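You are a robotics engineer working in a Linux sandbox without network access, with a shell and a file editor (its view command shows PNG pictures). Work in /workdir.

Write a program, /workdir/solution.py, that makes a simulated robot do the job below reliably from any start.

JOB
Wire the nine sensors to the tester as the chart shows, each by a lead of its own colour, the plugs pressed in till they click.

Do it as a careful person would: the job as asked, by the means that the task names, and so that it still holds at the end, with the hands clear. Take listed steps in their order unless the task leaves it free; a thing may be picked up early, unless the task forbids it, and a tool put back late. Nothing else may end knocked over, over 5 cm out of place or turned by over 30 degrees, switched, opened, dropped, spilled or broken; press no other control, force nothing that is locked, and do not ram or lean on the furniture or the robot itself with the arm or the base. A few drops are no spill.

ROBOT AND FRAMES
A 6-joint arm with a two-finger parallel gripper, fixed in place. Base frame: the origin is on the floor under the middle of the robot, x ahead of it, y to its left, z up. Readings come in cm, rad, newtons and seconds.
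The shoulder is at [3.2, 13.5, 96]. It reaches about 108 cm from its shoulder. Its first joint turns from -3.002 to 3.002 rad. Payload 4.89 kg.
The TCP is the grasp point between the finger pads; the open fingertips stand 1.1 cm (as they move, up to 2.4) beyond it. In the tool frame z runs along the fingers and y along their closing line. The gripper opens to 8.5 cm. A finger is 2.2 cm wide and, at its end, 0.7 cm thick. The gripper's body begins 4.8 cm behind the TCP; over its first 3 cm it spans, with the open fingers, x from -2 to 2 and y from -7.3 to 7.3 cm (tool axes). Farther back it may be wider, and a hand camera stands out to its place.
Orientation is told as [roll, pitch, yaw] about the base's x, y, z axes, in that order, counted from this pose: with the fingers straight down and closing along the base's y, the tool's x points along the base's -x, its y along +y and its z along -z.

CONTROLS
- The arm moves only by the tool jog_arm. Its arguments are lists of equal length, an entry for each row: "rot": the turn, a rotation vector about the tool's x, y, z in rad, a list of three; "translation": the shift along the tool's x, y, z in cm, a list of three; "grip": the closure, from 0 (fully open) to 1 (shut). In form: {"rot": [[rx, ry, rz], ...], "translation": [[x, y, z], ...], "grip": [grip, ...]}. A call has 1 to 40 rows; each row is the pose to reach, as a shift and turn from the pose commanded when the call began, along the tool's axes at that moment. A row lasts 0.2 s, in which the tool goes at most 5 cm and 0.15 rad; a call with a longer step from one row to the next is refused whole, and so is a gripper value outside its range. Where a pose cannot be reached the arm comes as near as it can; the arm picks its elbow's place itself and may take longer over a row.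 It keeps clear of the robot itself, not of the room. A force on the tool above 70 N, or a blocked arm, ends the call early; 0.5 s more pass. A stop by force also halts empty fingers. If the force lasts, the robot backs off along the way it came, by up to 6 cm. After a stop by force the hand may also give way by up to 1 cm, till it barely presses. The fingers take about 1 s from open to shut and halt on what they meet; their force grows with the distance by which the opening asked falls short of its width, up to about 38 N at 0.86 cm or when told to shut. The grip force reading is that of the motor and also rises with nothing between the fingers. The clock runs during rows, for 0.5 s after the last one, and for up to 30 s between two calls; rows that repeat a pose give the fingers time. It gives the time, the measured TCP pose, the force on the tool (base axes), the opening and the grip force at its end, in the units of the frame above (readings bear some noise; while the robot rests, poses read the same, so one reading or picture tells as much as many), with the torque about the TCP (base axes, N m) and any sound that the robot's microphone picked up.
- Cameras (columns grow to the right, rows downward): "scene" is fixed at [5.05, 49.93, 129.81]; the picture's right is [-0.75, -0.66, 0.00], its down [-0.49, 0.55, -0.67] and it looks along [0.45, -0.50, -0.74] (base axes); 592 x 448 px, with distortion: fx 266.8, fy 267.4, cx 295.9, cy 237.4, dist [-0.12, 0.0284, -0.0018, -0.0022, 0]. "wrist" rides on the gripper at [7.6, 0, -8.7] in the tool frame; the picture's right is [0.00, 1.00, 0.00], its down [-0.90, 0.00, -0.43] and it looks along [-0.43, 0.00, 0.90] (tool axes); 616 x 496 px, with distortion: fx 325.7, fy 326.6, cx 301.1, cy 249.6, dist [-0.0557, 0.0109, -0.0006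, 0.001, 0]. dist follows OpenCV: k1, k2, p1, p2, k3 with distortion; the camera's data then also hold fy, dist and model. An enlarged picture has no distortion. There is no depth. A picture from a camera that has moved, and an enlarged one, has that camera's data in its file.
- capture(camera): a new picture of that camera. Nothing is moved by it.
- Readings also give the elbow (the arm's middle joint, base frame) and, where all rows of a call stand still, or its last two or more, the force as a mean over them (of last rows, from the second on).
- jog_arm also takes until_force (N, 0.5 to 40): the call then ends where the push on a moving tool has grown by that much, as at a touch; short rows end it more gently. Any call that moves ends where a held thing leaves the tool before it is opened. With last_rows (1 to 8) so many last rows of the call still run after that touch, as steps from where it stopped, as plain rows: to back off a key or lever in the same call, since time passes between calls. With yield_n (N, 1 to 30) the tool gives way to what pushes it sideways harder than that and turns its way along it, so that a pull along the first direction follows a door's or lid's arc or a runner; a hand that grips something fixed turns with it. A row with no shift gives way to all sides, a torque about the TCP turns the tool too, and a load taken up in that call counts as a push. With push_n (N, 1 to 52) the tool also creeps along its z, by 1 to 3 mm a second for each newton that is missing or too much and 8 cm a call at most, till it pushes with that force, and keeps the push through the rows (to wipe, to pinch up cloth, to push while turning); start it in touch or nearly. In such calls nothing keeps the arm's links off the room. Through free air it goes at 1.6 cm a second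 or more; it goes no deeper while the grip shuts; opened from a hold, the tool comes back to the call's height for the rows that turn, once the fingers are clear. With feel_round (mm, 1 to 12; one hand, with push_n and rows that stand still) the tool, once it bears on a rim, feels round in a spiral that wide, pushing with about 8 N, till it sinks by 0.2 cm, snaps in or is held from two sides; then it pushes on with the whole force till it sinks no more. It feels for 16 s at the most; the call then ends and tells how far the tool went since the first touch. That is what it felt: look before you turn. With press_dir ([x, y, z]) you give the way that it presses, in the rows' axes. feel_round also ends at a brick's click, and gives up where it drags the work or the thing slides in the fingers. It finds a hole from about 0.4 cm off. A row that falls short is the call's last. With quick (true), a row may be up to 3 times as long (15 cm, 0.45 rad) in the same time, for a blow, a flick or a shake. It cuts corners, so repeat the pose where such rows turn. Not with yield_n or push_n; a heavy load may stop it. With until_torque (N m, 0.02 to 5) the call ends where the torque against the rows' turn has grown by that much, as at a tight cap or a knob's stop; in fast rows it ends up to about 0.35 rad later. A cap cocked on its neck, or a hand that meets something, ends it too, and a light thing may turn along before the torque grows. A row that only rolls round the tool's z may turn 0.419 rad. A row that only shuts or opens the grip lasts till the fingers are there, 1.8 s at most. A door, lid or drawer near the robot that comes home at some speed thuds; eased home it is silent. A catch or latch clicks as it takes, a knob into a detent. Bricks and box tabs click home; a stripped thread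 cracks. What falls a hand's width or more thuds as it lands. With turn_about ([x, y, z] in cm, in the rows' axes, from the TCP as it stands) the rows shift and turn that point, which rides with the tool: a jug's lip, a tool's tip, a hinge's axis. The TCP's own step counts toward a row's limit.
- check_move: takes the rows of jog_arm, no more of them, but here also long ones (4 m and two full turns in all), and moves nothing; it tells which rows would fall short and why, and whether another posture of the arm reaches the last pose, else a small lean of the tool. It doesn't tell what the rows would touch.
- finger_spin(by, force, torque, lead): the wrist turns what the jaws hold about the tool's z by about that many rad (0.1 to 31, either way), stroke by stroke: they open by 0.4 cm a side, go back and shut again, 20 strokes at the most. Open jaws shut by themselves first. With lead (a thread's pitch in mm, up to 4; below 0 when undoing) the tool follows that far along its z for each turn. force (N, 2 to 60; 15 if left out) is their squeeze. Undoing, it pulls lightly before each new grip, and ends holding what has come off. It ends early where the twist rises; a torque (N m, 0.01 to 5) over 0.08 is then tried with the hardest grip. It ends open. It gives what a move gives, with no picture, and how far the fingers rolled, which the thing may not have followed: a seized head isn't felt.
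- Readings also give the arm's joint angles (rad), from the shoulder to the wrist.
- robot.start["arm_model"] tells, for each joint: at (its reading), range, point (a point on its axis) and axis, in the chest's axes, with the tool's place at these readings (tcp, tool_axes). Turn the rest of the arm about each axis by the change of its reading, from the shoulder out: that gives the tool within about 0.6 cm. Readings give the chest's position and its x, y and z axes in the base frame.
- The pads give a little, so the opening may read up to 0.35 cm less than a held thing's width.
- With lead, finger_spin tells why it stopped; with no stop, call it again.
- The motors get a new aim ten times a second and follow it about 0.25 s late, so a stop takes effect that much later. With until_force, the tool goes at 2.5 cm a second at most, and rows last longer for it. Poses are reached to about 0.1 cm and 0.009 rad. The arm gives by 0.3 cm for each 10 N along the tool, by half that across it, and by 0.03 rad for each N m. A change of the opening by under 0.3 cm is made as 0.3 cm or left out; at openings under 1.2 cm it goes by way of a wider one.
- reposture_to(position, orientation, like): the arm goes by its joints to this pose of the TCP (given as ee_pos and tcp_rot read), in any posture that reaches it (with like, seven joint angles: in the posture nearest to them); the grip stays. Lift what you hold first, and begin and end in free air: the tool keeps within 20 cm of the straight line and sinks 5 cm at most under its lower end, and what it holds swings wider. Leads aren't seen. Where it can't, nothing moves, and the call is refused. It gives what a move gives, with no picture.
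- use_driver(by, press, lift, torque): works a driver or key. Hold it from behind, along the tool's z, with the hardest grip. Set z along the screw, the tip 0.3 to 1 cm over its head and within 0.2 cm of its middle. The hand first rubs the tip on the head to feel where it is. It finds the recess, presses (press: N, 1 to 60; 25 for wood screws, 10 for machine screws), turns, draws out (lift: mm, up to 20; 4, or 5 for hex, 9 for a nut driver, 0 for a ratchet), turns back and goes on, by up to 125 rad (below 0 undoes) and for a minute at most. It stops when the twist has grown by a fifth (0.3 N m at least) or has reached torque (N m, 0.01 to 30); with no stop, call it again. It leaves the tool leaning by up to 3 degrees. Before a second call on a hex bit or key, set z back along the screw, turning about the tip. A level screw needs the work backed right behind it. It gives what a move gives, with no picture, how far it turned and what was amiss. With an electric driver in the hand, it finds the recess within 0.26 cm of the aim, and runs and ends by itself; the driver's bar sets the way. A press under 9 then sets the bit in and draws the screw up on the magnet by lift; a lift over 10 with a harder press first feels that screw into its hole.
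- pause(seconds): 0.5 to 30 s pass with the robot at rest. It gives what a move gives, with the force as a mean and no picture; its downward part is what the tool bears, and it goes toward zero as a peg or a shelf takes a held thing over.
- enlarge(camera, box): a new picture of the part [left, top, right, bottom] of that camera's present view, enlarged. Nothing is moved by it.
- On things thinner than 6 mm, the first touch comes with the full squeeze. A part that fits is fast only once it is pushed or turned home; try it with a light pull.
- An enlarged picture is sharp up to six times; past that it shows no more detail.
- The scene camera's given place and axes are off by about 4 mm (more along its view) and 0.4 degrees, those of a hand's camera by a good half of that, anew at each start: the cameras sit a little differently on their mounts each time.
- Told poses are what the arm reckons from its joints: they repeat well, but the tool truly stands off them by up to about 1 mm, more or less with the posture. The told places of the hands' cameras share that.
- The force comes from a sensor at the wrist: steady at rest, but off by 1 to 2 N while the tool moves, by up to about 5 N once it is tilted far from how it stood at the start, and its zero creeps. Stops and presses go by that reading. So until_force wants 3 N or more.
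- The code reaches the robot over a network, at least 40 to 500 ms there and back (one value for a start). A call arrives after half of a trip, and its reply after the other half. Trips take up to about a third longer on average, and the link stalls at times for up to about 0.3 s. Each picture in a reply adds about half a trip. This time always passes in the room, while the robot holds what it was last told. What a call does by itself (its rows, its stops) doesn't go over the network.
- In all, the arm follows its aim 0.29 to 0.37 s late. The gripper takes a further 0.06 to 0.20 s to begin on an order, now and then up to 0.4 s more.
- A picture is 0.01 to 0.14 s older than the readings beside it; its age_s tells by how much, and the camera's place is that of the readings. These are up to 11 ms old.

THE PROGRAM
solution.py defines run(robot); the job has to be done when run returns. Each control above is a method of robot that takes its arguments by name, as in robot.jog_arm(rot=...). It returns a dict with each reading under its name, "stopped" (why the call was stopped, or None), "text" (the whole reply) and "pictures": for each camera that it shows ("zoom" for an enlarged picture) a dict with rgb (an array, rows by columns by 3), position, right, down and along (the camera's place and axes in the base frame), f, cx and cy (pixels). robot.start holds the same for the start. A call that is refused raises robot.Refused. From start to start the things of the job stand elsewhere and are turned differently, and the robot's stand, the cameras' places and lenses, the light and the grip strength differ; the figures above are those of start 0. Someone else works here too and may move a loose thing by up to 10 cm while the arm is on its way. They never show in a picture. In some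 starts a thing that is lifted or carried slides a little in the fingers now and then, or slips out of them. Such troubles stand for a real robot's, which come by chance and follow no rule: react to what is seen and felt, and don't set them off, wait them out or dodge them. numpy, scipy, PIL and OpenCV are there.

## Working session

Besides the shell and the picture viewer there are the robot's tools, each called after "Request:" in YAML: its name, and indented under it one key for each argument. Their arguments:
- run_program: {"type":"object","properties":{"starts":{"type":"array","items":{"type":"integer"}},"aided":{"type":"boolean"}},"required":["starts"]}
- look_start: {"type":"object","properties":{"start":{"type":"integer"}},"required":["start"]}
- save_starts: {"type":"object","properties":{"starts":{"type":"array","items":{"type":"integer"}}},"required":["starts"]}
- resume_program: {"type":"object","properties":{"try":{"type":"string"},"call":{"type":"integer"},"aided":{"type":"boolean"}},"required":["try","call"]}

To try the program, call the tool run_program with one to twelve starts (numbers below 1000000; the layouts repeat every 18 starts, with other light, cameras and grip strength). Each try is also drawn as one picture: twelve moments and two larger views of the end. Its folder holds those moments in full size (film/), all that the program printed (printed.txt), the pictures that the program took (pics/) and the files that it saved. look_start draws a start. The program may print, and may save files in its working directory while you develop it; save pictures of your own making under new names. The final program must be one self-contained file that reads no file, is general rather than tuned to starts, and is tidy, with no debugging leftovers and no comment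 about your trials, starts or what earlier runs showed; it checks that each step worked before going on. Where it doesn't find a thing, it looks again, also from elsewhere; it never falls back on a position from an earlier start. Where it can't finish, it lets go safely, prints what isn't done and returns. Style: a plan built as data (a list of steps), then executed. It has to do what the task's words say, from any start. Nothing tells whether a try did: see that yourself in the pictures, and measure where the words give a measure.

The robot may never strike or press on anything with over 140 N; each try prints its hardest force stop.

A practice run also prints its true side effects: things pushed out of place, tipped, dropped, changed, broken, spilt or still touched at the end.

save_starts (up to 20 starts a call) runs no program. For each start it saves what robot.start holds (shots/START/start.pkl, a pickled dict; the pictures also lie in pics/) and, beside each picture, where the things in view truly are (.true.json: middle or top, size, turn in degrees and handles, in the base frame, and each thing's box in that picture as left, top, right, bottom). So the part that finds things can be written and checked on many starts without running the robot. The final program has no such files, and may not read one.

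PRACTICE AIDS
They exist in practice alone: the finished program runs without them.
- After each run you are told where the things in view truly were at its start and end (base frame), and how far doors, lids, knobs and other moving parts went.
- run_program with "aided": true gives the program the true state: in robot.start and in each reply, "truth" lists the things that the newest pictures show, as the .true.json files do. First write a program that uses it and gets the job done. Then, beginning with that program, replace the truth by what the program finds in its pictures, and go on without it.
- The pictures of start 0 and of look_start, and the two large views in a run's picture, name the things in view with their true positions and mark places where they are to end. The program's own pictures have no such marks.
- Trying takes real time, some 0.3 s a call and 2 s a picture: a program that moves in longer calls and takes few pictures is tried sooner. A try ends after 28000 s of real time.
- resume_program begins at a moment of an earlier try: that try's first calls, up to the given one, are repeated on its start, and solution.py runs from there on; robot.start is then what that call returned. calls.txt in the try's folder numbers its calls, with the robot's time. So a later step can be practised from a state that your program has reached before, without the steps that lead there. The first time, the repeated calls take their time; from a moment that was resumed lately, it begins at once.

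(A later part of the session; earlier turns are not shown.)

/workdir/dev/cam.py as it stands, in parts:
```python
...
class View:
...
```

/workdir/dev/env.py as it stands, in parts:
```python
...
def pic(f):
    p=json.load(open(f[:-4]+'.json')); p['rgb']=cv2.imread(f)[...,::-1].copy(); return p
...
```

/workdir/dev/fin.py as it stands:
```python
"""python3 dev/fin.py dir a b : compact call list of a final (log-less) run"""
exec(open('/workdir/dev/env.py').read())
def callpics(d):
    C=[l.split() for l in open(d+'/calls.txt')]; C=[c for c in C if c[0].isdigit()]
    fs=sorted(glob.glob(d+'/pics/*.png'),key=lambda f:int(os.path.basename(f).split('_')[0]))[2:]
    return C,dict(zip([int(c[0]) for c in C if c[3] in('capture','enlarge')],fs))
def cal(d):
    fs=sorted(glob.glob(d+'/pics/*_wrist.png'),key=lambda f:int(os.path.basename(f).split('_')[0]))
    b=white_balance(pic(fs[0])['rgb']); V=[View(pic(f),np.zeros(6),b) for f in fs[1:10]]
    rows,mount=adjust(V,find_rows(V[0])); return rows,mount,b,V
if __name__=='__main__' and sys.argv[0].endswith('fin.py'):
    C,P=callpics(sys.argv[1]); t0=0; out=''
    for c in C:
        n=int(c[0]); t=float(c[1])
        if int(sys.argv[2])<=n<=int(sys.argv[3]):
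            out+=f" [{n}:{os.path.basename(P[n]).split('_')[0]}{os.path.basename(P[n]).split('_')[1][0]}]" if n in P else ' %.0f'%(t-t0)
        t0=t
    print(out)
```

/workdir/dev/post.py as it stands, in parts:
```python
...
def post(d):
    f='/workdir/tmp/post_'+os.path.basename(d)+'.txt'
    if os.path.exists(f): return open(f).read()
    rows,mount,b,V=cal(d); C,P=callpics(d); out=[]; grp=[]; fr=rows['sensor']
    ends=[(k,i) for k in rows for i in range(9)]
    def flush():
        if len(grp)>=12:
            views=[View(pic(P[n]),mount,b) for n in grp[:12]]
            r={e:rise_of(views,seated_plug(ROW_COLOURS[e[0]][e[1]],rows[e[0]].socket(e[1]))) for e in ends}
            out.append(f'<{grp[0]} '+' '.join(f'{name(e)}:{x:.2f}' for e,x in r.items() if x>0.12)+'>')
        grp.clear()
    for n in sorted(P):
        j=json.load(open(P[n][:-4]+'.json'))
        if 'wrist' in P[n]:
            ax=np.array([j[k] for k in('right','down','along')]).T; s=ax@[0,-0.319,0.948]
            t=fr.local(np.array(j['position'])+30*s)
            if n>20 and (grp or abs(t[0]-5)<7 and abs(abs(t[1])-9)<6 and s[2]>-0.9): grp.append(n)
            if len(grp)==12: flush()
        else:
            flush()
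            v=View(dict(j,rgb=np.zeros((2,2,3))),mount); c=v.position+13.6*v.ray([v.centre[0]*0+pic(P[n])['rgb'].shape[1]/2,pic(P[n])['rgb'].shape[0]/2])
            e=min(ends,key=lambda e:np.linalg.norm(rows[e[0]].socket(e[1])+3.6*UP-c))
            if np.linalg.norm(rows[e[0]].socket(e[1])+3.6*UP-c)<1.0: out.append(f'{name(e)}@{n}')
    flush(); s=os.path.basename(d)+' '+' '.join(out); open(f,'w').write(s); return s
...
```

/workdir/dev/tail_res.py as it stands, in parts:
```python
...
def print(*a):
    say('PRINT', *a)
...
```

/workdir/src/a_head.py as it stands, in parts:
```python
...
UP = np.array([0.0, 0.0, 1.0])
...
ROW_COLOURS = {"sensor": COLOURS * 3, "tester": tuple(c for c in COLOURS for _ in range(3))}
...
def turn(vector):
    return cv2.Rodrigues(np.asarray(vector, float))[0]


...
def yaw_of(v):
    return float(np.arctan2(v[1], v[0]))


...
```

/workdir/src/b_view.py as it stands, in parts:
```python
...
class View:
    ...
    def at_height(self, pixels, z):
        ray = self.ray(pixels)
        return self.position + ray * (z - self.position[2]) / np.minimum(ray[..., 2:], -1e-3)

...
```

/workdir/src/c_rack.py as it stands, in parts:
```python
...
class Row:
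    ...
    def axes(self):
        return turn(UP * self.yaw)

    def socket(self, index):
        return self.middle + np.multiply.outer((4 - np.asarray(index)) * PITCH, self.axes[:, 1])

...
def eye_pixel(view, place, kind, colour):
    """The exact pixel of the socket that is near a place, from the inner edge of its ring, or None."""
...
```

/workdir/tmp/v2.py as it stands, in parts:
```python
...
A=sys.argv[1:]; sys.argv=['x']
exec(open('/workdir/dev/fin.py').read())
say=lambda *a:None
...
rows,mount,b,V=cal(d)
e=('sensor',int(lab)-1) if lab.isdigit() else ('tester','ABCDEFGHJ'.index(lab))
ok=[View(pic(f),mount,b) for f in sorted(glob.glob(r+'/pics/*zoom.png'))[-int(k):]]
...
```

View /workdir/tmp/m.png

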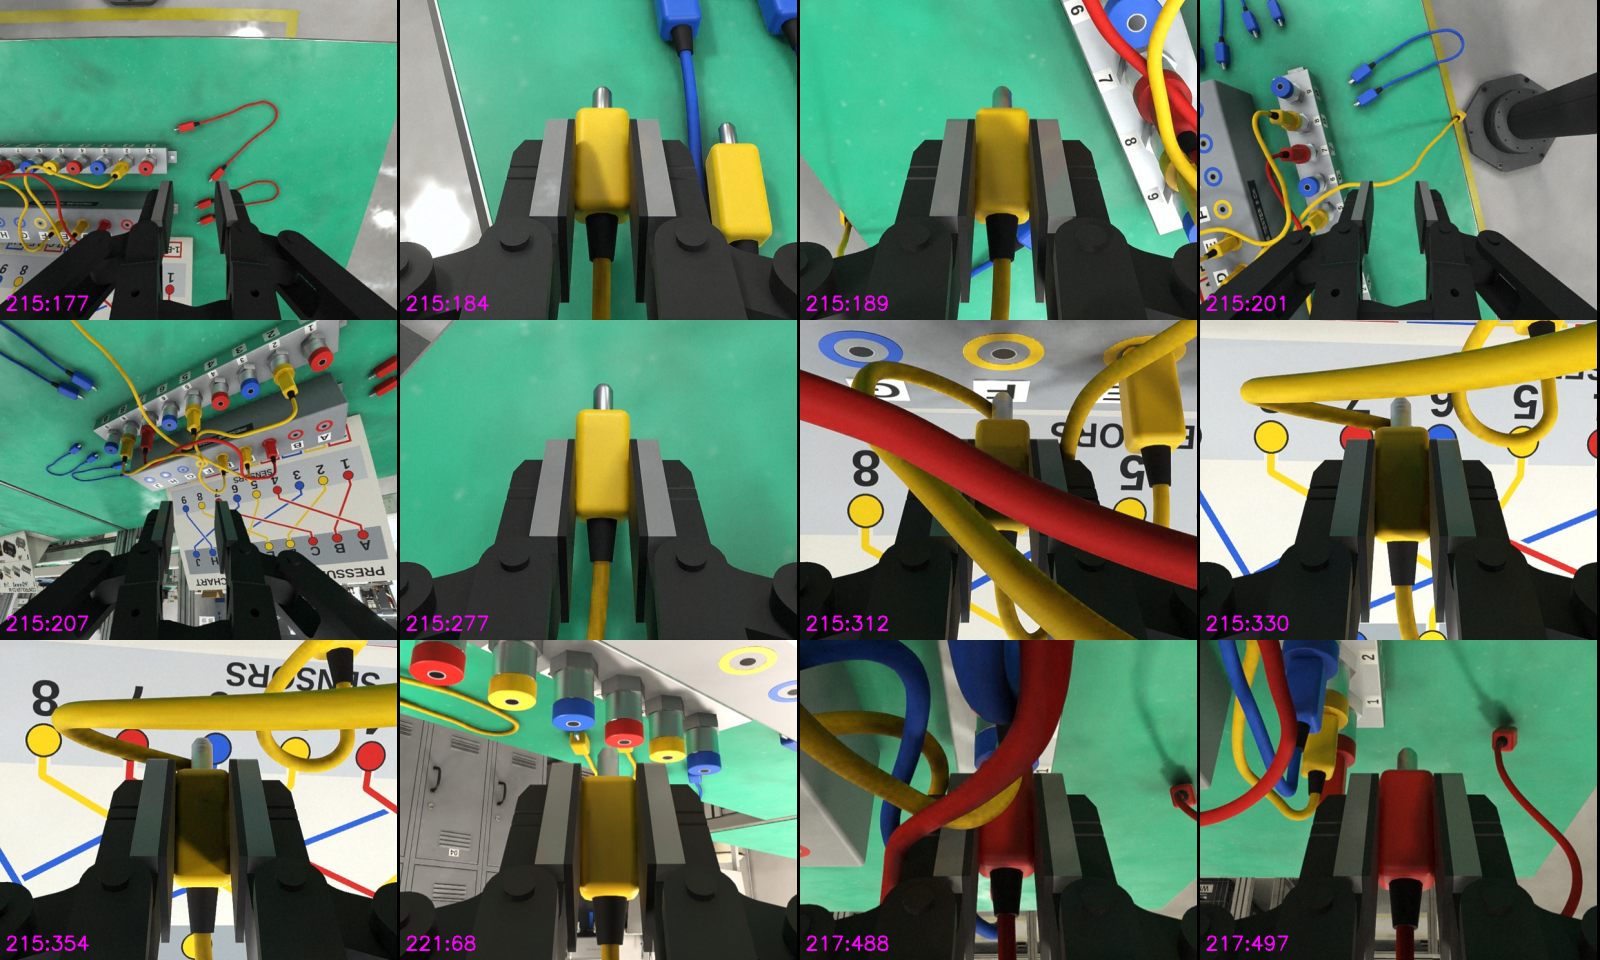

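```bash
cd /workdir && sed -n 60,121p src/c_rack.py; cat > tmp/v3.py <<'EOF'
import sys,re
A=sys.argv[1:]; sys.argv=['x']
exec(open('/workdir/dev/fin.py').read())
say=lambda *a:None
for d in A:
    rows,mount,b,V=cal(d); C,P=callpics(d); s=open('tmp/post_'+os.path.basename(d)+'.txt').read().split('<')[0]; O={'sensor':[],'tester':[]}
    for lab,n in re.findall(r' (\w)@(\d+)',s):
        e=('sensor',int(lab)-1) if lab.isdigit() else ('tester','ABCDEFGHJ'.index(lab))
        v=View(pic(P[int(n)]),mount,b); so=rows[e[0]].socket(e[1]); px=eye_pixel(v,so,e[0],ROW_COLOURS[e[0]][e[1]])
        if px is not None:
            yaw=yaw_of(v.axes[:,0])-np.pi/2; O[e[0]].append((v.at_height(px,so[2])-so)@turn(yaw*UP))
    print(d[-3:],'z',round(rows['sensor'].middle[2],2),round(rows['tester'].middle[2],2),'mount',mount[:3],np.degrees(mount[3:]),*[np.median(o,0)[:2] for o in O.values()])
EOF
python3 tmp/v3.py runs/060_*
```

```text
        keep = reach < 110
        while (line := find_line(places[keep], [c for (_, c), k in zip(dots, keep) if k], kind)) is not None:
            rows[kind] = Row(line[4], wrap(yaw_of(line[0] - line[8]) - np.pi / 2))
            keep &= rows[kind].local(places)[:, 0] < -3
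    return rows


def eye_pixel(view, place, kind, colour):
    """The exact pixel of the socket that is near a place, from the inner edge of its ring, or None."""
    angles = np.linspace(0, 2 * np.pi, 32, endpoint=False)
    spokes = np.stack([np.cos(angles), np.sin(angles), 0 * angles], 1)
    if not view.shows(place + 1.3 * spokes).all():
        return None
    image, radius = view.tint(colour), EYE_RADIUS[kind]
    steps = np.arange(-1.0, 1.01, 0.1)
    tries = place + np.array([[x, y, 0] for x in steps for y in steps])
    ring = view.sample(image, tries[:, None] + (radius + 0.22) * spokes[::2])
    inside = view.sample(image, tries[:, None] + (radius - 0.22) * spokes[::2])
    place = tries[np.argmax(np.quantile(ring, 0.15, axis=1) - inside.mean(1))]
    radii = np.arange(radius - 0.3, radius + 0.3, 0.01)
    for _ in range(3):
        profile = view.sample(image, place + spokes[:, None] * radii[:, None])
        low, high = np.median(profile[:, :10]), np.median(profile.max(1))
        edge = radii[np.argmax(profile > (low + high) / 2, 1)]
        place = place + 2 * (edge[:, None] * spokes).mean(0)
    if high - low < 0.1 or edge.std() > 0.05 or abs(edge.mean() - radius) > 0.18:
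        return None
    return view.pixel(place)


def socket_sightings(view, rows):
    """(kind, index, pixel) of every socket that the view shows clearly."""
    found = [(kind, index, eye_pixel(view, row.socket(index), kind, colour))
             for kind, row in rows.items() for index, colour in enumerate(ROW_COLOURS[kind])]
    return [sighting for sighting in found if sighting[2] is not None]


def adjust(views, rows):
    """Fit both rows and the camera's mount to the sockets seen from several poses."""
    sightings = [socket_sightings(view, rows) for view in views]
    if any(sum(sum(s[0] == kind for s in seen) >= 3 for seen in sightings) < 3 for kind in rows):
        raise Trouble("the sockets were not seen from enough sides")

    def unpack(x):
        return {kind: Row(x[6 + 4 * k:9 + 4 * k], x[9 + 4 * k]) for k, kind in enumerate(rows)}

    def misses(x):
        sockets = {kind: row.socket(np.arange(9)) for kind, row in unpack(x).items()}
        out = [x[:3] / 0.3, x[3:6] / 0.006]
        for view, seen in zip(views, sightings):
            view.remount(x[:6])
            if seen:
                out.append((view.pixel([sockets[k][i] for k, i, _ in seen]) - [p for _, _, p in seen]).ravel())
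        return np.concatenate(out)

    start = np.concatenate([np.zeros(6)] + [[*row.middle, row.yaw] for row in rows.values()])
    fit = optimize.least_squares(misses, start, loss="soft_l1", x_scale="jac")
    if np.median(np.abs(misses(fit.x))) > 1.5:
        raise Trouble("the views of the sockets do not agree")
    return unpack(fit.x), fit.x[:6]


212 z 80.64 81.0 mount [-0.29 -0.18  0.02] [-0.05  0.12  0.14] [0.06 0.01] [ 0.06 -0.03]
213 z 80.66 81.04 mount [ 0.16 -0.43  0.35] [ 0.09  0.2  -0.13] [-0.01 -0.01] [-0.01 -0.03]
214 z 80.62 80.98 mount [ 0.03 -0.08  0.05] [-0.05 -0.01  0.17] [-0.02  0.  ] [-0.02  0.01]
215 z 80.63 81.01 mount [-0.03 -0.02  0.09] [-0.21  0.24 -0.18] [0.06 0.04] [0.03 0.04]
216 z 80.64 81.0 mount [-0.03 -0.1   0.04] [-0.03 -0.04  0.08] [0.02 0.01] [0.03 0.03]
217 z 80.6 80.99 mount [-0.11 -0.25  0.24] [-0.05 -0.01  0.11] [0.16 0.07] [0.12 0.01]
218 z 80.68 81.03 mount [-0.1   0.05 -0.36] [-0.22 -0.03  0.01] [0.04 0.03] [0.03 0.02]
219 z 80.62 81.0 mount [-0.18  0.1  -0.1 ] [ 0.08  0.15 -0.36] [0.08 0.02] [0.06 0.05]
220 z 80.68 81.04 mount [ 0.13 -0.08 -0.05] [ 0.06 -0.   -0.07] [-0.04  0.1 ] [-0.09  0.12]
221 z 80.48 80.82 mount [-0.15 -0.04  0.44] [-0.15 -0.03  0.17] [0.21 0.02] [0.28 0.01]
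222 z 80.59 80.95 mount [-0.11 -0.23  0.04] [ 0.13 -0.24 -0.05] [0.02 0.05] [0.04 0.06]
223 z 80.63 81.0 mount [-0.   -0.13  0.22] [ 0.03 -0.1  -0.13] [0.13 0.04] [ 0.09 -0.  ]
```

```bash
cd /workdir && wc -l src/*.py && cat src/i_job.py
```

```text
   80 src/a_head.py
  112 src/b_view.py
  121 src/c_rack.py
   65 src/d_chart.py
  325 src/e_plugs.py
  146 src/f_arm.py
  203 src/g_cell.py
  271 src/h_choose.py
  652 src/i_job.py
   22 src/j_run.py
 1997 total
# ---------------------------------------------------------------- the job

ZONES = ((13, 31), (-9, 32), (-12, 0), (-9, -32), (13, -31))     # parts of the bench, behind and left of the sensors
RACK_ZONES = ((4, 11), (4, -11))
ATTEMPTS = 12
PROUD = 0.17      # a plug that stands this far above its seat is not home
SWEEPS = np.radians([0, 90, -90, 180])      # the ways to sweep a socket, counted from the way to the other row


@dataclass
class Wire:
    """A line of the chart, with the lead that was taken for it."""
    sensor: int
    socket: int
    lead: Lead | None = None
    lanes: list = field(default_factory=list)         # the ways from the sensor to where the free plug has been laid
    strangers: list = field(default_factory=list)     # the other leads' plugs that lay on the bench the last time
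    reach: float = 21.0                               # how far from the sensor the free plug came to lie
    misses: int = 0                                   # attempts at it since then

    @property
    def lane(self):
        return self.lanes[-1]

    @property
    def colour(self):
        return ROW_COLOURS["sensor"][self.sensor]

    @property
    def ends(self):
        return [("sensor", self.sensor), ("tester", self.socket)]

    def __str__(self):
        return f"{ROW_LABELS['sensor'][self.sensor]}-{ROW_LABELS['tester'][self.socket]}"


class Job:
    def __init__(self, robot):
        self.arm = Arm(robot)
        self.bench = None
        self.held = None          # the plug between the fingers, in the tool's frame
        self.disturbed = []       # where leads were taken up or laid down since the map was last brought up to date
        self.eye_offsets = []     # where the camera saw sockets, from where they were expected
        self.proud = {}           # for the sockets whose plugs were seen not to be home, by how much
        self.sweeps = []          # the sockets whose tops were swept, once for each time
        self.checked = False      # whether nothing was touched since the plugs were last looked at

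    # Moving

    def go(self, *goals, **options):
        arrived = self.arm.move(*goals, **options)
        self.check_grip()
        if not arrived:
            say("  STOP", self.arm.force, self.arm.reading["stopped"] and self.arm.reading["stopped"][:60], self.arm.pose[0], np.degrees(self.arm.reading["tcp_rot"]).round())
            raise Trouble("something is in the way")

    def feel(self, *goals):
        """Go slowly, and give up if the hand or its lead catches on something."""
        self.go(*goals, until_force=7)

    def travel(self, goal):
        way = self.bench.route(self.arm.aim, goal, max(self.arm.opening, self.arm.width))
        (self.feel if self.held else self.go)(*way)

    def check_grip(self):
        if self.held and self.arm.width < 1.1:
            self.held = None
            self.disturbed.append(self.arm.pose[0])
            raise Trouble("the plug slipped out of the fingers")

    def work_free(self, start, last_resorts=()):
        """Raise the hand from about a pose, giving slack and trying another way whenever a cable hooks it."""
        arm = self.arm
        ways = list(ways_out(self.bench, start, arm.width))
        for low, limit in [(way, 5) for way in ways] + [(ways[0], limit) for limit in last_resorts]:
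            slack = [raised(arm.aim, min(0.0, low[0][2] - arm.aim[0][2]))] * bool(arm.reading["stopped"])
            arm.move(*slack, low, until_force=limit + 1)
            if not arm.reading["stopped"]:
                arm.move(self.bench.within_reach(raised(low, 13)), until_force=limit)
            if not arm.reading["stopped"]:
                return
            say("  RETREAT stop", arm.pose[0], arm.force)
        raise Trouble("the hand is caught")

    def withdraw(self):
        """Open the fingers and take the hand away."""
        arm = self.arm
        self.held = None
        arm.set_opening(np.clip(arm.width + 0.8, GRASP_OPENING, WIDE_OPENING))
        if arm.aim[0][2] < BENCH_Z + 26:
            self.work_free(arm.aim, (12, 30))

    def let_go(self):
        """Lower what the hand holds till it rests on something, and take the hand away."""
        if self.held:
            self.disturbed.append(self.arm.aim[0])
            self.arm.move(raised(self.arm.aim, BENCH_Z + 2 - self.arm.aim[0][2]), until_force=6)
        self.withdraw()

    # Looking

    def view_of(self, target, distance, yaw, pitch=0.1):
        """A picture of a place, from the asked side or else from where the arm can go."""
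        poses = [viewpoint(target, distance + more, y, p) for more in (0, 6, 12) for y in (yaw, yaw_of(target))
                 for p in (pitch, pitch - 0.2, pitch - 0.4, pitch - 0.6, pitch - 0.8)]
        pose = next((p for p in poses if self.bench.clearance(p, self.arm.opening, arches=True) > 2), None)
        if pose is None:
            raise Trouble("there is no place to look from")
        self.travel(pose)
        return self.arm.look()

    def find_rack(self):
        """Look from above, first where the scene camera suggests, till both rows of sockets are in view."""
        arm = self.arm
        places = [70 * heading(bearing) + BENCH_Z * UP for bearing in (0, 0.4, 0.8, 0.2, -0.4, -0.8, -0.2)]
        centre = work_centre(View(arm.robot.start["pictures"]["scene"]))
        if centre is not None:
            places = [turn(swing * UP) @ centre for swing in (0, 0.15, -0.15)] + places
        for place in places:
            place = min(np.linalg.norm(place[:2]), 78) * heading(yaw_of(place)) + (BENCH_Z + 7) * UP
            arm.move(viewpoint(place, 42, yaw_of(place), 0))
            view = arm.look()
            rows = find_rows(view)
            if len(rows) == 2 and np.linalg.norm(rows["sensor"].local(rows["tester"].middle)[:2] - [10.5, 0]) < 5:
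                return view, rows
        raise Trouble("the sensors and the tester were not found")

    def survey(self):
        """Measure the sockets, read the chart and map the loose leads."""
        arm = self.arm
        view, rows = self.find_rack()
        views, row = [view], rows["sensor"]
        back, left, _ = row.axes.T
        for swivel in (0, 0.25, -0.25, 0.5):
            for target, distance, yaw, pitch in ((row.middle + 3 * back - 6 * left, 29, -1.0, 0.0),
                                                 (row.middle + 3 * back + 6 * left, 29, 1.0, 0.0),
                                                 (row.middle + 22 * back + 5 * UP, 42, 0.0, -0.6)):
                arm.move(viewpoint(target, distance + 8 * abs(swivel), row.yaw + yaw + swivel, pitch))
                views.append(arm.look())
            try:
                sheet = views[-1]
                self.bench = Bench(arm.linkage, rows, read_chart(sheet, rows["tester"]))
                views += [self.view_of(self.bench.place(*zone, 0), 44, row.yaw, 0.0) for zone in ZONES]
                rows, arm.mount = adjust(views, rows)
                self.bench = Bench(arm.linkage, rows, read_chart(sheet, rows["tester"]))
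            except Trouble as trouble:
                print(f"Looking again: {trouble}.")
                continue
            for view in views[:1] + views[-len(ZONES):]:
                self.bench.update(view)
            return
        raise Trouble("the sockets and the chart could not be measured")

    def look_over(self, place):
        """Bring the map up to date around a place."""
        back, left, _ = self.bench.frame.local(place)
        target = self.bench.place(np.clip(back, -12, 13 if abs(left) > 20 else -8), left, 0)
        self.bench.update(self.view_of(target, 38, self.bench.frame.yaw))

    def measure(self, colour, place, yaw, pitch=0.4, top=2.0):
        """The loose plugs of a colour around a place and up to a height above the bench, seen from two sides."""
        target = np.array([*place[:2], BENCH_Z + top / 2])
        views = [self.view_of(target, 31, yaw + swivel, pitch) for swivel in (0.5, -0.5)]
        return plugs_in_space(views, colour, BENCH_Z + np.arange(0.7, top, 0.4), np.arange(0, min(top / 2, 1.6), 0.25),
                              lambda at: (self.bench.distance(at) > 0.4) & (np.linalg.norm(at - target, axis=-1) < 16))

    def find_lead(self, wire):
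        """Choose a loose lead for a wire, searching the bench and the rack if the map has none."""
        bench = self.bench
        while self.disturbed:
            self.look_over(self.disturbed.pop())
        searches = [(zone, False) for zone in ZONES] + [(zone, True) for zone in ZONES + RACK_ZONES]
        while (lead := choose_lead(bench, wire.sensor)[1]) is None:
            if not searches:
                raise Missing("no lead of that colour can be got at")
            zone, closely = searches.pop(0)
            place = bench.place(*zone, 0)
            if closely:
                bench.loose += self.measure(wire.colour, place, yaw_of(place), -0.4, 11)
            else:
                self.look_over(place)
        return lead

    def find_free_plug(self, wire):
        """The other plug of the lead that is in a wire's sensor, or None."""
        bench = self.bench
        anchor, socket = map(bench.socket, wire.ends)
        lanes = [wire.lane] + [heading(bench.frame.yaw + angle) for angle in (2.2, -2.2)]
        searches = [(anchor + 19 * lane, yaw_of(-lane)) for lane in lanes]
        searches.insert(0 if wire.lead.coiled else 1, (anchor, bench.frame.yaw, -0.6, 11))
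        for place, *viewing in searches + [((anchor + socket) / 2, bench.frame.yaw, -0.2, 11)]:
            plugs = [plug for plug in self.measure(wire.colour, place, *viewing)
                     if np.linalg.norm(plug.tail - anchor) < CABLE and not any(map(plug.matches, wire.strangers))]
            for plug in sorted(plugs, key=lambda plug: np.linalg.norm(plug.centre - place) + 20 * bench.mapped(plug)):
                middle = bench.place(-3, bench.frame.local((anchor + plug.centre) / 2)[1], 0)
                if joined(self.view_of(middle, 42, bench.frame.yaw), plug, seated_plug(wire.colour, anchor)):
                    return plug
                say("  UNJOINED", bench.frame.local(plug.centre))
            # Other cables may hide this one; a single new plug on the lane or by the sensor is the lead's own.
            new = [plug for plug in plugs if not bench.mapped(plug)]
            if len(new) == 1 and any(np.linalg.norm((new[0].centre - anchor - along * wire.lane)[:2]) < 6
                                     for along in (0, 20)):
                return new[0]
        return None

    def see_closely(self, plug):
        seen = plug_up_close(self.arm.look_closely(plug.centre), plug)
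        if seen is None:
            raise Trouble("the plug is not where it was")
        return seen

    def inspect(self):
        """Measure how the plug sits in the fingers. Gives the picture, and whether it showed the plug."""
        arm = self.arm
        view = arm.look_closely(arm.pose[0] + arm.pose[1] @ [-0.4, 0, 2.6])
        seen = gripped_plug(view, arm.pose, self.held, np.pi / 4 * (arm.width > 1.6))
        self.held = seen or self.held
        return view, seen is not None

    # Handling

    def close_on(self, plug):
        """Shut the fingers on a plug. Tells whether they met it."""
        self.arm.set_opening(0.0)
        self.held = plug.seen_from(self.arm.pose) if 1.15 < self.arm.width < 2.1 else None
        return self.held is not None

    def approach(self, plug, wished_lean, crowded):
        """Bring the open hand over a loose plug. Gives the plug as it is seen from there, and the grasp for it."""
        arm, bench = self.arm, self.bench
        for _ in range(3):
            grasp = choose_grasp(bench, plug, wished_lean)
            if grasp is None:
                raise Trouble("the hand cannot get at the plug")
            grasp = grasp if crowded else widened(bench, plug, grasp)
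            near, arm.opening = grasp.pose(plug, 2), grasp.opening
            if np.linalg.norm(arm.aim[0] - near[0]) > 4 or np.linalg.norm(turn_between(arm.aim[1], near[1])) > 0.6:
                self.travel(bench.within_reach(raised(near, 6)))
            self.feel(near)
            seen = self.see_closely(plug)
            say("pick", np.degrees(grasp.lean), grasp.cost, np.linalg.norm(seen.tip - plug.tip), bench.frame.local(seen.centre), seen.way)
            settled, plug = np.linalg.norm([seen.tip - plug.tip, seen.tail - plug.tail]) < 0.8, seen
            if settled:
                break
        return plug, grasp

    def draw_aside(self, plug):
        """Take a plug by its pin and lay it clear of its neighbours. Gives it as it lies there."""
        arm = self.arm
        swivel, shift = choose_pinch(self.bench, plug)
        axes = pinch_pose(plug, swivel)[1]
        self.withdraw()
        self.travel(self.bench.within_reach((plug.centre - 4 * axes[:, 0] + 5 * UP, axes)))
        plug = self.see_closely(plug)
        short, pose = pinch_pose(plug, swivel, 1.3), pinch_pose(plug, swivel)
        arm.set_opening(PIN_OPENING)
        self.feel(raised(short, 2.5), short, pose)
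        snap(plug.tip, 60)
        arm.set_opening(0.0)
        say("PINCH", arm.width, shift)
        goal = pose[0] + shift, pose[1]
        self.feel(raised(pose, 2), raised(goal, 2), raised(goal, 0.2))
        snap(plug.tip, 60)
        self.withdraw()
        return replace(plug, centre=plug.centre + shift)

    def pick(self, plug, wished_lean):
        """Grasp a loose plug and lift it a little. If the fingers find no room beside it, it is drawn aside."""
        arm = self.arm
        for crowded in (False, True):
            plug, grasp = self.approach(self.draw_aside(plug) if crowded else plug, wished_lean, crowded)
            pose = grasp.pose(plug)
            arm.move(grasp.pose(plug, 1.6), pose, until_force=6)
            if np.linalg.norm(arm.pose[0] - pose[0]) < 0.6 and self.close_on(plug):
                self.feel(grasp.pose(plug, 2))
                return
            say("  MISS", arm.pose[0] - pose[0], arm.width)
        raise Trouble("the fingers did not get hold of the plug")

    def secure(self, wire, wished_lean):
        """See that the held plug sits so that it can be pressed in.

        If it does not, it is set down, and the hand swings round it with the fingers too near for it to turn."""
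        arm = self.arm
        if self.inspect()[1] and self.held.fit_to_press:
            return
        plug = self.set_down(wire)
        grasp = choose_grasp(self.bench, plug, wished_lean)
        for _ in range(3 if grasp else 0):
            leans = np.linspace(arm.linkage.angles(arm.aim)[1], grasp.lean, 4)
            self.held = None
            arm.set_opening(arm.width + 0.45)
            arm.move(*(replace(grasp, lean=lean, opening=arm.opening).pose(plug) for lean in leans), until_force=7)
< truncated lines 306-377 >
...held plug's pin stands in a hole, as told by a small move aside."""
        arm = self.arm
        arm.move(arm.pose)
        (position, axes), force = arm.aim, arm.force
        arm.move((position + 0.4 * axes[:, 1], axes))
        resistance = (force - arm.force) @ axes[:, 1]
        say("  HOLE", resistance)
        arm.move((position, axes))
        return resistance > 4

    def push_shoulder(self, mouth):
        """Push the plug in a socket on with the fingertips behind its body, which bears more than a grip does.

        If it does not click, it ends gripped as usual."""
        arm, axes = self.arm, self.arm.aim[1]
        held, self.held = plug_in_hand(self.held.colour, self.held.lean), None
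        shoulder = mouth + 2 * HALF_BODY[2] * UP - axes @ PAD_CORNER, axes
        arm.set_opening(2.0)
        arm.move(raised(shoulder, 0.8), until_force=10)
        arm.set_opening(0.3)
        for beyond in (1.3, 2.1):
            if not arm.clicked:
                arm.move(raised(shoulder, -beyond), step=0.25)
                say("  SHOULDER", arm.width, (arm.pose[0] - shoulder[0]), arm.force, arm.clicked)
        snap(mouth, 80)
        arm.move(raised(shoulder, 0.3))
        if not arm.clicked:
            pose = mouth - 0.7 * PIN * UP - axes @ held.tip, axes
            arm.set_opening(GRASP_OPENING)
            arm.move(pose, until_force=10)
            if not self.close_on(held.carried(pose)):
                self.disturbed.append(mouth)
                raise Trouble("the plug fell out of the socket")

    def push_home(self, mouth, insist):
        """Push the held plug down into the socket under it. Tells whether it clicked.

        It goes on harder than a grip bears if it is to insist, or if the plug slides in the fingers."""
        def depth():
            say("  push", 0.3, self.held.carried(arm.pose).tip - mouth, arm.force, arm.clicked)
            return (mouth - self.held.carried(arm.pose).tip)[2]

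        arm = self.arm
        arm.clicked = False
        flush = arm.aim[0] + mouth - self.held.carried(arm.pose).tip, arm.aim[1]
        # The first push only feels for the hole.
        arm.move(raised(flush, 0.3), raised(flush, -PIN - 0.3), step=0.25, until_force=10)
        if (sunk := depth()) > 0 and not arm.clicked:
            arm.move(raised(flush, -sunk), raised(flush, -PIN - 1.2), step=0.25, until_force=35)
            if depth() > (0.45 if insist else PIN) and not arm.clicked and self.in_hole() and not arm.clicked:
                self.push_shoulder(mouth)
        if self.held:
            if arm.clicked:     # the click comes a little short of the seat
                arm.move(raised(arm.pose, -1.1), step=0.3)
                say("  firm", self.held.carried(arm.pose).tip - mouth, arm.force)
            self.go(raised(arm.pose, -0.05 if arm.clicked else 2), step=1)
        return arm.clicked

    def unwind(self, end, wished_yaw):
        """Lift the held plug from over a socket and turn the hand, to get the cable off its pin. Gives the new yaw."""
        arm, bench = self.arm, self.bench
        yaws = arm.linkage.angles(arm.aim)[0], choose_yaw(bench, self.held, end, wished_yaw)[1]
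        say("  UNWIND", np.degrees(yaws))
        self.feel(*(bench.within_reach(upright_pose(self.held, bench.socket(end) + 13 * UP, yaw)) for yaw in yaws))
        return yaws[1]

    def sweep(self, end, yaw):
        """Draw the held plug's pin over a socket, each time another way, to push cables off it."""
        def farthest(length):
            poses = [upright_pose(self.held, socket + part * way + 0.2 * UP, yaw) for part in np.linspace(length, 0, 9)]
            return next((pose for pose in poses if bench.clearance(pose, arm.width) > 0.1), poses[-1])

        arm, bench = self.arm, self.bench
        socket = bench.socket(end)
        way = heading(bench.frame.yaw + np.pi * (end[0] == "tester") + SWEEPS[self.sweeps.count(end) % len(SWEEPS)])
        self.sweeps.append(end)
        first, last, middle = map(farthest, (-3.2, 4.2, 0))
        arm.move(raised(first, 2.8), first, last, middle, until_force=6)
        say("  SWEEP", way, first[0] - middle[0], last[0] - middle[0], arm.pose[0] - middle[0], arm.force)
        self.go(raised(middle, 1), step=1)

    def press(self, end, yaw):
        """Bring the held plug down on a socket, press it in till it clicks, and let go."""
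        def over(*places):
            poses = [upright_pose(self.held, socket + out * outside + height * UP, yaw) for out, height in places]
            return [pose for pose in poses[:-1] if bench.clearance(pose, arm.width, fingers=False) > 0.3] + poses[-1:]

        arm, bench = self.arm, self.bench
        socket = bench.socket(end)
        other_yaws = [2 * bench.frame.yaw - yaw, bench.frame.yaw] if end[0] == "tester" else []
        # Coming to a sensor low and from the front, the hand pushes other cables aside instead of down on the socket.
        outside = -4 * bench.frame.axes[:, 0] * (end[0] == "sensor")
        for attempt, miss in enumerate(((0, 0),) * 5 + ((0.2, 0), (-0.2, 0), (0, 0.2), (0, -0.2))):
            for height in (5, 11):
                if attempt:
                    self.feel(*over((0, height - 3.5), (1, height)))
                view, seen = self.inspect()
                if known := seen or attempt == 0:
                    break
            if not (known and self.held.fit_to_press):
                raise Trouble("the plug has slid in the fingers")
            tangled = wound(view, self.held.carried(arm.pose))
            if attempt or end in self.proud:
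                self.sweep(end, yaw)
            else:
                self.feel(*over((1, 5), (1, 1.2), (0, 1.2)))
            view, _ = self.inspect()
            if other_yaws and tangled and wound(view, self.held.carried(arm.pose)):
                yaw = self.unwind(end, other_yaws.pop(0))
                continue
            pixel, frame = eye_pixel(view, socket, end[0], self.held.colour), turn(yaw * UP)
            if pixel is not None:
                if attempt == 0 and covered(view, socket, self.held.colour):
                    say("  COVERED")
                    continue
                self.eye_offsets.append((view.at_height(pixel, socket[2]) - socket) @ frame)
            mouth = socket + frame @ (np.median(self.eye_offsets[-3:] or [np.zeros(3)], 0) + [*miss, 0])
            arm.move(upright_pose(self.held, mouth + 0.5 * UP, yaw), until_force=10)
            if self.push_home(mouth, insist := self.sweeps.count(end) >= len(SWEEPS)):
                say("  DEPTH", self.held and (socket - self.held.carried(arm.pose).tip)[2])
                if not insist and self.held and (socket - self.held.carried(arm.pose).tip)[2] < PIN - PROUD:
                    self.go(raised(arm.aim, 2), step=0.3)
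                    continue
                bench.seated[end] = yaw
                self.proud.pop(end, None)
                self.withdraw()
                return
            snap(socket)
        raise Trouble("the plug did not click")

    def grip_seated(self, end):
        """Shut the fingers on the plug in a socket. Tells whether it is still there."""
        arm, bench = self.arm, self.bench
        socket, held = bench.socket(end), plug_in_hand(ROW_COLOURS[end[0]][end[1]], 1.05)
        others = copy.copy(bench)
        others.seated = {other: yaw for other, yaw in bench.seated.items() if other != end}
        tip = socket + (self.proud.get(end, 0.0) - PIN) * UP
        pose = upright_pose(held, tip, choose_yaw(others, held, end, bench.seated[end])[1])
        behind = backed(pose, 4)
        arm.opening = GRASP_OPENING
        self.travel(bench.within_reach(raised(behind, 12)))
        self.feel(behind, pose)
        if not self.close_on(held.carried(pose)):
            del bench.seated[end]
        return self.held is not None

    def unplug(self, end):
        if not self.grip_seated(end):
            raise Trouble("the plug is no longer in its socket")
        del self.bench.seated[end]
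        self.go(raised(self.arm.aim, 3), step=0.3)

    # Steps

    def plug_sensor(self, wire, place, lane=None, yaw=None):
        """Lift the held lead off a place, lay its free plug on a lane and press the held one into the sensor."""
        bench = self.bench
        socket = bench.socket(wire.ends[0])
        if lane is None:
            _, lane, yaw = choose_lane(bench, wire.sensor, wire.lead, wire.lanes)
        wire.lanes.append(lane)
        wire.strangers, wire.misses = list(bench.loose), 0
        self.hoist(place)
        self.disturbed.append(socket + 20 * lane)
        length = min(28, -17.5 / (lane @ bench.frame.axes[:, 0]))
        slant = wrap(yaw_of(lane) - bench.frame.yaw)
        laying = bench.frame.yaw + np.sign(slant) * max(abs(slant) - 0.33, abs(yaw - bench.frame.yaw))
        self.trail(socket + length * lane, socket + 0.43 * length * lane, 15, laying)
        _, yaw = choose_yaw(bench, self.held, wire.ends[0], yaw)
        self.press(wire.ends[0], yaw)
        say("  yaw", np.degrees(yaw - bench.frame.yaw), "lane", np.degrees(wrap(yaw_of(wire.lane) - bench.frame.yaw)))

    def plug_tester(self, wire, plug):
        """Bring the free plug of the sensor's lead over the sensors and press it into the tester."""
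        arm, bench = self.arm, self.bench
        anchor, socket = map(bench.socket, wire.ends)
        if not wire.misses:
            wire.reach = np.clip(np.linalg.norm((plug.centre - anchor)[:2]) + 2, 16, 21)
        wire.misses += 1
        self.pick(plug, 50)
        self.secure(wire, 50)
        start = arm.linkage.angles(arm.aim)[0]
        homeward = yaw_of(socket - anchor) + np.copysign(np.pi, start - bench.frame.yaw)
        _, yaw = choose_yaw(bench, self.held, wire.ends[1], homeward)
        say("  yaw", np.degrees(yaw - bench.frame.yaw), "cost", _)
        halfway = np.array([*(anchor + arm.aim[0])[:2] / 2, socket[2] + 13])
        self.feel(raised(arm.aim, 2), upright_pose(self.held, halfway, (start + yaw) / 2),
                  bench.within_reach(upright_pose(self.held, socket + 13 * UP, yaw)))
        self.press(wire.ends[1], yaw)

    def lay_anew(self, wire, plug):
        """Take a lead out of its sensor to lay its free plug, which is None if it was not found, in a better place."""
        bench, end = self.bench, wire.ends[0]
        laid_badly = plug and not wire.misses and bench.frame.local(plug.centre)[0] > -8
        # Two corrections of a lane are tried, and then another lane.
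        lane = correct_lane(bench, end, wire.lane, plug) if laid_badly and len(wire.lanes) % 3 else ()
        self.unplug(end)
        say("UNPLUGGED")
        self.plug_sensor(wire, plug.centre if plug else self.under_cable(), *lane)

    def press_anew(self, end):
        """Lift a plug that is not home, which may be for a cable under it, and press it in again."""
        self.unplug(end)
        self.press(end, self.arm.linkage.angles(self.arm.aim)[0])

    def advance(self, wire):
        """Bring a wire one step on, from whatever state its lead is in."""
        bench = self.bench
        sensor, socket = wire.ends
        self.checked = False
        if sensor in bench.seated and socket in bench.seated:
            self.press_anew(sensor if sensor in self.proud else socket)
            return
        if sensor in bench.seated:
            plug = self.find_free_plug(wire)
            say_mate(bench, wire, plug)
            if plug and wire.misses < 3 and choose_grasp(bench, plug):
                self.plug_tester(wire, plug)
            else:
                self.lay_anew(wire, plug)
            return
        if socket in bench.seated:
            self.unplug(socket)
        else:
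            wire.lead = self.find_lead(wire)
            say("WIRE", wire, "curl", wire.lead.curl, wire.lead.coiled)
            self.disturbed.append(wire.lead.plug.centre)
            bench.marks.append((wire.lead.plug.centre, 3))
            bench.take(replace(wire.lead, mate=None))
            self.pick(wire.lead.plug, 60)
            bench.take(wire.lead)
            self.secure(wire, 60)
        self.plug_sensor(wire, self.under_cable())

    def is_wired(self, wire):
        return all(end in self.bench.seated and end not in self.proud for end in wire.ends)

    def connect(self, wire):
        """Wire one sensor to its socket."""
        bench = self.bench
        bench.marks.clear()
        for _ in range(ATTEMPTS):
            try:
                if self.arm.latched < len(bench.seated):
                    self.check()
                if self.is_wired(wire):
                    return
                self.advance(wire)
            except Missing:
                raise
            except Trouble as trouble:
                print(f"Another attempt at {wire}: {trouble}.")
                snap(self.arm.pose[0])
                if self.held and wire.ends[1] not in bench.seated:
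                    with contextlib.suppress(Trouble):
                        self.set_down(wire)
                self.let_go()
        raise Trouble("it did not work in several attempts")

    def check(self):
        """Measure from several sides whether each plug is home. Feel for the hidden ones, and push them.

        So are the others pushed, the highest first, while more were heard to come out than are known to have."""
        arm, bench = self.arm, self.bench
        if self.checked and arm.latched >= len(bench.seated):
            return
        views = [self.view_of(bench.place(5, left, 9), 30, bench.frame.yaw + swivel, pitch)
                 for swivel, pitch, left in itertools.product((0.7, 0, -0.7), (-0.95, -0.5), (9, -9))]
        rises = {end: rise_of(views, seated_plug(ROW_COLOURS[end[0]][end[1]], bench.socket(end)))
                 for end in bench.seated}
        level = np.median([0.0, 0.0, *filter(np.isfinite, rises.values())])     # the error that all of them share
        rises = {end: rise - level for end, rise in rises.items()}
        say("RISES", *(f"{k[0]}{i + 1}:{r:.2f}" for (k, i), r in sorted(rises.items()) if r > 0.08))
        self.proud, self.checked = {end: rise for end, rise in rises.items() if PROUD < rise < np.inf}, True
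        for end in sorted(rises, key=rises.get, reverse=True):
            if rises[end] == np.inf or arm.latched < len(bench.seated):
                say("RESEAT", end, arm.latched, len(bench.seated))
                with contextlib.suppress(Trouble):
                    if self.grip_seated(end):
                        self.go(raised(arm.aim, -1.2), arm.aim, step=0.25)
                self.withdraw()
        if arm.latched < len(bench.seated) and not self.proud:
            print("A plug was heard to come out, but was not found.")
        arm.latched = len(bench.seated)

    def park(self):
        self.let_go()
        self.travel((self.bench.place(-18, 0, 32), tool_axes(self.bench.frame.yaw)))
```

```bash
cd /workdir && cat src/a_head.py src/j_run.py && cat dev/build.sh && cat dev/final.py
```

```text
"""Wire nine sensors to a tester with patch leads, as the chart behind the tester shows.

The wrist camera surveys the sockets and reads the chart. For each line of the chart the robot then
takes a lead of that colour by one plug, lays the other plug down in front of the sensors, presses the
first into the sensor, picks the second up and presses it into the tester.

Units are cm, rad and N. A pose is a pair (position, rotation matrix) in the base frame.
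"""
import contextlib
import copy
import itertools
from dataclasses import dataclass, field, replace

import cv2
import numpy as np
from scipy import ndimage, optimize
from scipy.spatial.transform import Rotation

UP = np.array([0.0, 0.0, 1.0])
TOOL_DOWN = np.diag([-1.0, 1.0, -1.0])

# The things of the job.
COLOURS = ("red", "yellow", "blue")
ROW_COLOURS = {"sensor": COLOURS * 3, "tester": tuple(c for c in COLOURS for _ in range(3))}
ROW_LABELS = {"sensor": "123456789", "tester": "ABCDEFGHJ"}
ROW_HEIGHT = {"sensor": 6.7, "tester": 7.0}      # socket mouths above the bench
EYE_RADIUS = {"sensor": 0.35, "tester": 0.7}     # uncoloured middle of a socket's coloured ring
PITCH = 4.0
BENCH_Z = 74.0
HALF_BODY = np.array([0.7, 0.7, 1.4])            # a plug's body; its z points to the pin
BODY_ROUNDING = 0.2
PIN = 1.0
BOOT = 1.0
CABLE = 29.0

# The hand.
PAD_CORNER = np.array([1.1, 0.0, 2.4])           # a fingertip's corner on the camera's side
BETWEEN_PADS = np.array([-0.5, 0.0, 2.3])        # where a held plug's centre usually is
FINGER = 0.7                                     # a fingertip's thickness
FULL_OPENING = 8.5


class Trouble(Exception):
    """A step did not work."""


class Missing(Trouble):
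    """A thing was not found in a search of the whole bench."""


def unit(v):
    v = np.asarray(v, float)
    return v / np.linalg.norm(v, axis=-1, keepdims=True)


def turn(vector):
    return cv2.Rodrigues(np.asarray(vector, float))[0]


def turn_between(a, b):
    """The rotation vector, in the axes of a, that turns a into b."""
    return Rotation.from_matrix(a.T @ b).as_rotvec()


def heading(yaw):
    return np.array([np.cos(yaw), np.sin(yaw), 0.0])


def yaw_of(v):
    return float(np.arctan2(v[1], v[0]))


def wrap(angle):
    return (angle + np.pi) % (2 * np.pi) - np.pi


def tool_axes(yaw, pitch=0.0, roll=0.0):
    return Rotation.from_euler("xyz", [roll, pitch, yaw]).as_matrix() @ TOOL_DOWN




def run(robot):
    job = Job(robot)
    try:
        job.survey()
    except Trouble as trouble:
        print(f"Nothing is wired: {trouble}.")
        return

    wires = [Wire(sensor, job.bench.chart.wiring[sensor]) for sensor in choose_order(job.bench)]
    wiring = [(f"Wiring {wire}", job.connect, wire) for wire in wires]
    # The later rounds only make good what failed or what the check found loose.
    plan = [*wiring, ("Checking the plugs", job.check)] * 4 + [("Parking", job.park)]
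    for name, action, *arguments in plan:
        try:
            action(*arguments)
        except Trouble as trouble:
            print(f"{name}: {trouble}.")

    undone = [str(wire) for wire in wires if not job.is_wired(wire)]
    print(f"Not wired or not fully home: {', '.join(undone)}." if undone else "All nine sensors are wired.")
cd /workdir; cat src/*.py dev/log.py dev/say.py dev/${1:-tail}.py > solution.py; python3 dev/lint.py
import glob,re
s=''.join(open(f).read() for f in sorted(glob.glob('/workdir/src/*.py')))
s=''.join(l for l in s.splitlines(True) if not re.match(r'\s*(say|snap|say_mate)\(',l))
s=re.sub(r'\n{4,}','\n\n\n',s).rstrip()+'\n'
open('/workdir/solution.py','w').write(s)
```

```bash
cd /workdir && sed -n 300,382p src/i_job.py
```

```text
                self.feel(grasp.pose(plug, 2))
                return
        self.withdraw()
        raise Trouble("the plug sits badly in the fingers")

    def hoist(self, place):
        """Lift the held lead off the place where it lies till it hangs free in front of the sensors."""
        arm, bench = self.arm, self.bench
        yaw = arm.linkage.angles(arm.aim)[0]
        back, left, _ = bench.frame.local(place)
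        front = bench.place(-11, left, 0)
        # A lead that lies among the sockets has to come straight up, or its plug wedges between them.
        routes = [(bench.place(4, np.clip(left + aside, -20, 20), 0), HANG + 20) for aside in (0, 10, -10)]
        if back < -3 or abs(left) > 23:
            routes.insert(0, (place if back > -11 and abs(left) > 23 else front, HANG + 5))
        start = raised(arm.aim, -1.3)
        for over, height in routes[:1] + routes:
            try:
                self.feel(bench.within_reach(raised(arm.aim, 5)),
                          *(hanging_pose(bench, self.held, at, height, yaw) for at in (over, front)))
                return
            except Trouble:
                if self.held is None:
                    raise
                if arm.aim[0][2] < start[0][2] + 14:
                    self.work_free(start)
                else:
                    self.feel(raised(arm.aim, -8))
        raise Trouble("the lead is caught")

    def trail(self, touchdown, toward, height, yaw):
        """Set the hanging plug down and draw the lead out from there, coming down to a height."""
        def hanging(place, level):
            return hanging_pose(self.bench, self.held, place, level, yaw)

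        self.go(hanging(touchdown, HANG + 5), eased=True)
        self.go(hanging(touchdown, HANG + 1), hanging(touchdown + (toward - touchdown) / 4, HANG - 4),
                hanging(toward, height), step=2, eased=True)

    def under_cable(self):
        """Roughly where the held lead lies or hangs."""
        arm = self.arm
        return self.held.carried(arm.pose).centre + (LOOP + 1) * heading(arm.linkage.angles(arm.aim)[0])

    def set_down(self, wire):
        """Bring the held plug down where it is easy to grasp, and give it as it lies there."""
        arm, bench = self.arm, self.bench
        if wire.ends[0] in bench.seated:
            side = np.sign(wire.lane @ bench.frame.axes[:, 1])
            place = bench.socket(wire.ends[0]) + bench.frame.axes @ [-11.5, side * np.sqrt(wire.reach ** 2 - 144), 0]
            way = heading(bench.frame.yaw - side * np.radians(74))
        else:
            self.hoist(self.under_cable())
            place, way = choose_spot(bench, self.under_cable())
            self.disturbed.append(place)
            bench.marks.append((place, -5))      # the cable bends at the held end, which then no longer lies well
            self.trail(place + 22 * way, place + (LOOP + 2) * way, 14, yaw_of(way))
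        plug = level_plug(wire.colour, [*place[:2], BENCH_Z + HALF_BODY[0]], -way)
        axes = tool_axes(yaw_of(way), np.clip(self.held.lean, -0.6, 0.85))
        pose = plug.centre - axes @ self.held.centre, axes
        self.travel(raised(pose, 3))
        arm.move(raised(pose, 0.2), until_force=7)
        return plug

    def in_hole(self):
        """Whether the held plug's pin stands in a hole, as told by a small move aside."""
        arm = self.arm
        arm.move(arm.pose)
        (position, axes), force = arm.aim, arm.force
        arm.move((position + 0.4 * axes[:, 1], axes))
        resistance = (force - arm.force) @ axes[:, 1]
        say("  HOLE", resistance)
        arm.move((position, axes))
        return resistance > 4

    def push_shoulder(self, mouth):
        """Push the plug in a socket on with the fingertips behind its body, which bears more than a grip does.

        If it does not click, it ends gripped as usual."""
        arm, axes = self.arm, self.arm.aim[1]
        held, self.held = plug_in_hand(self.held.colour, self.held.lean), None
        shoulder = mouth + 2 * HALF_BODY[2] * UP - axes @ PAD_CORNER, axes
        arm.set_opening(2.0)
```

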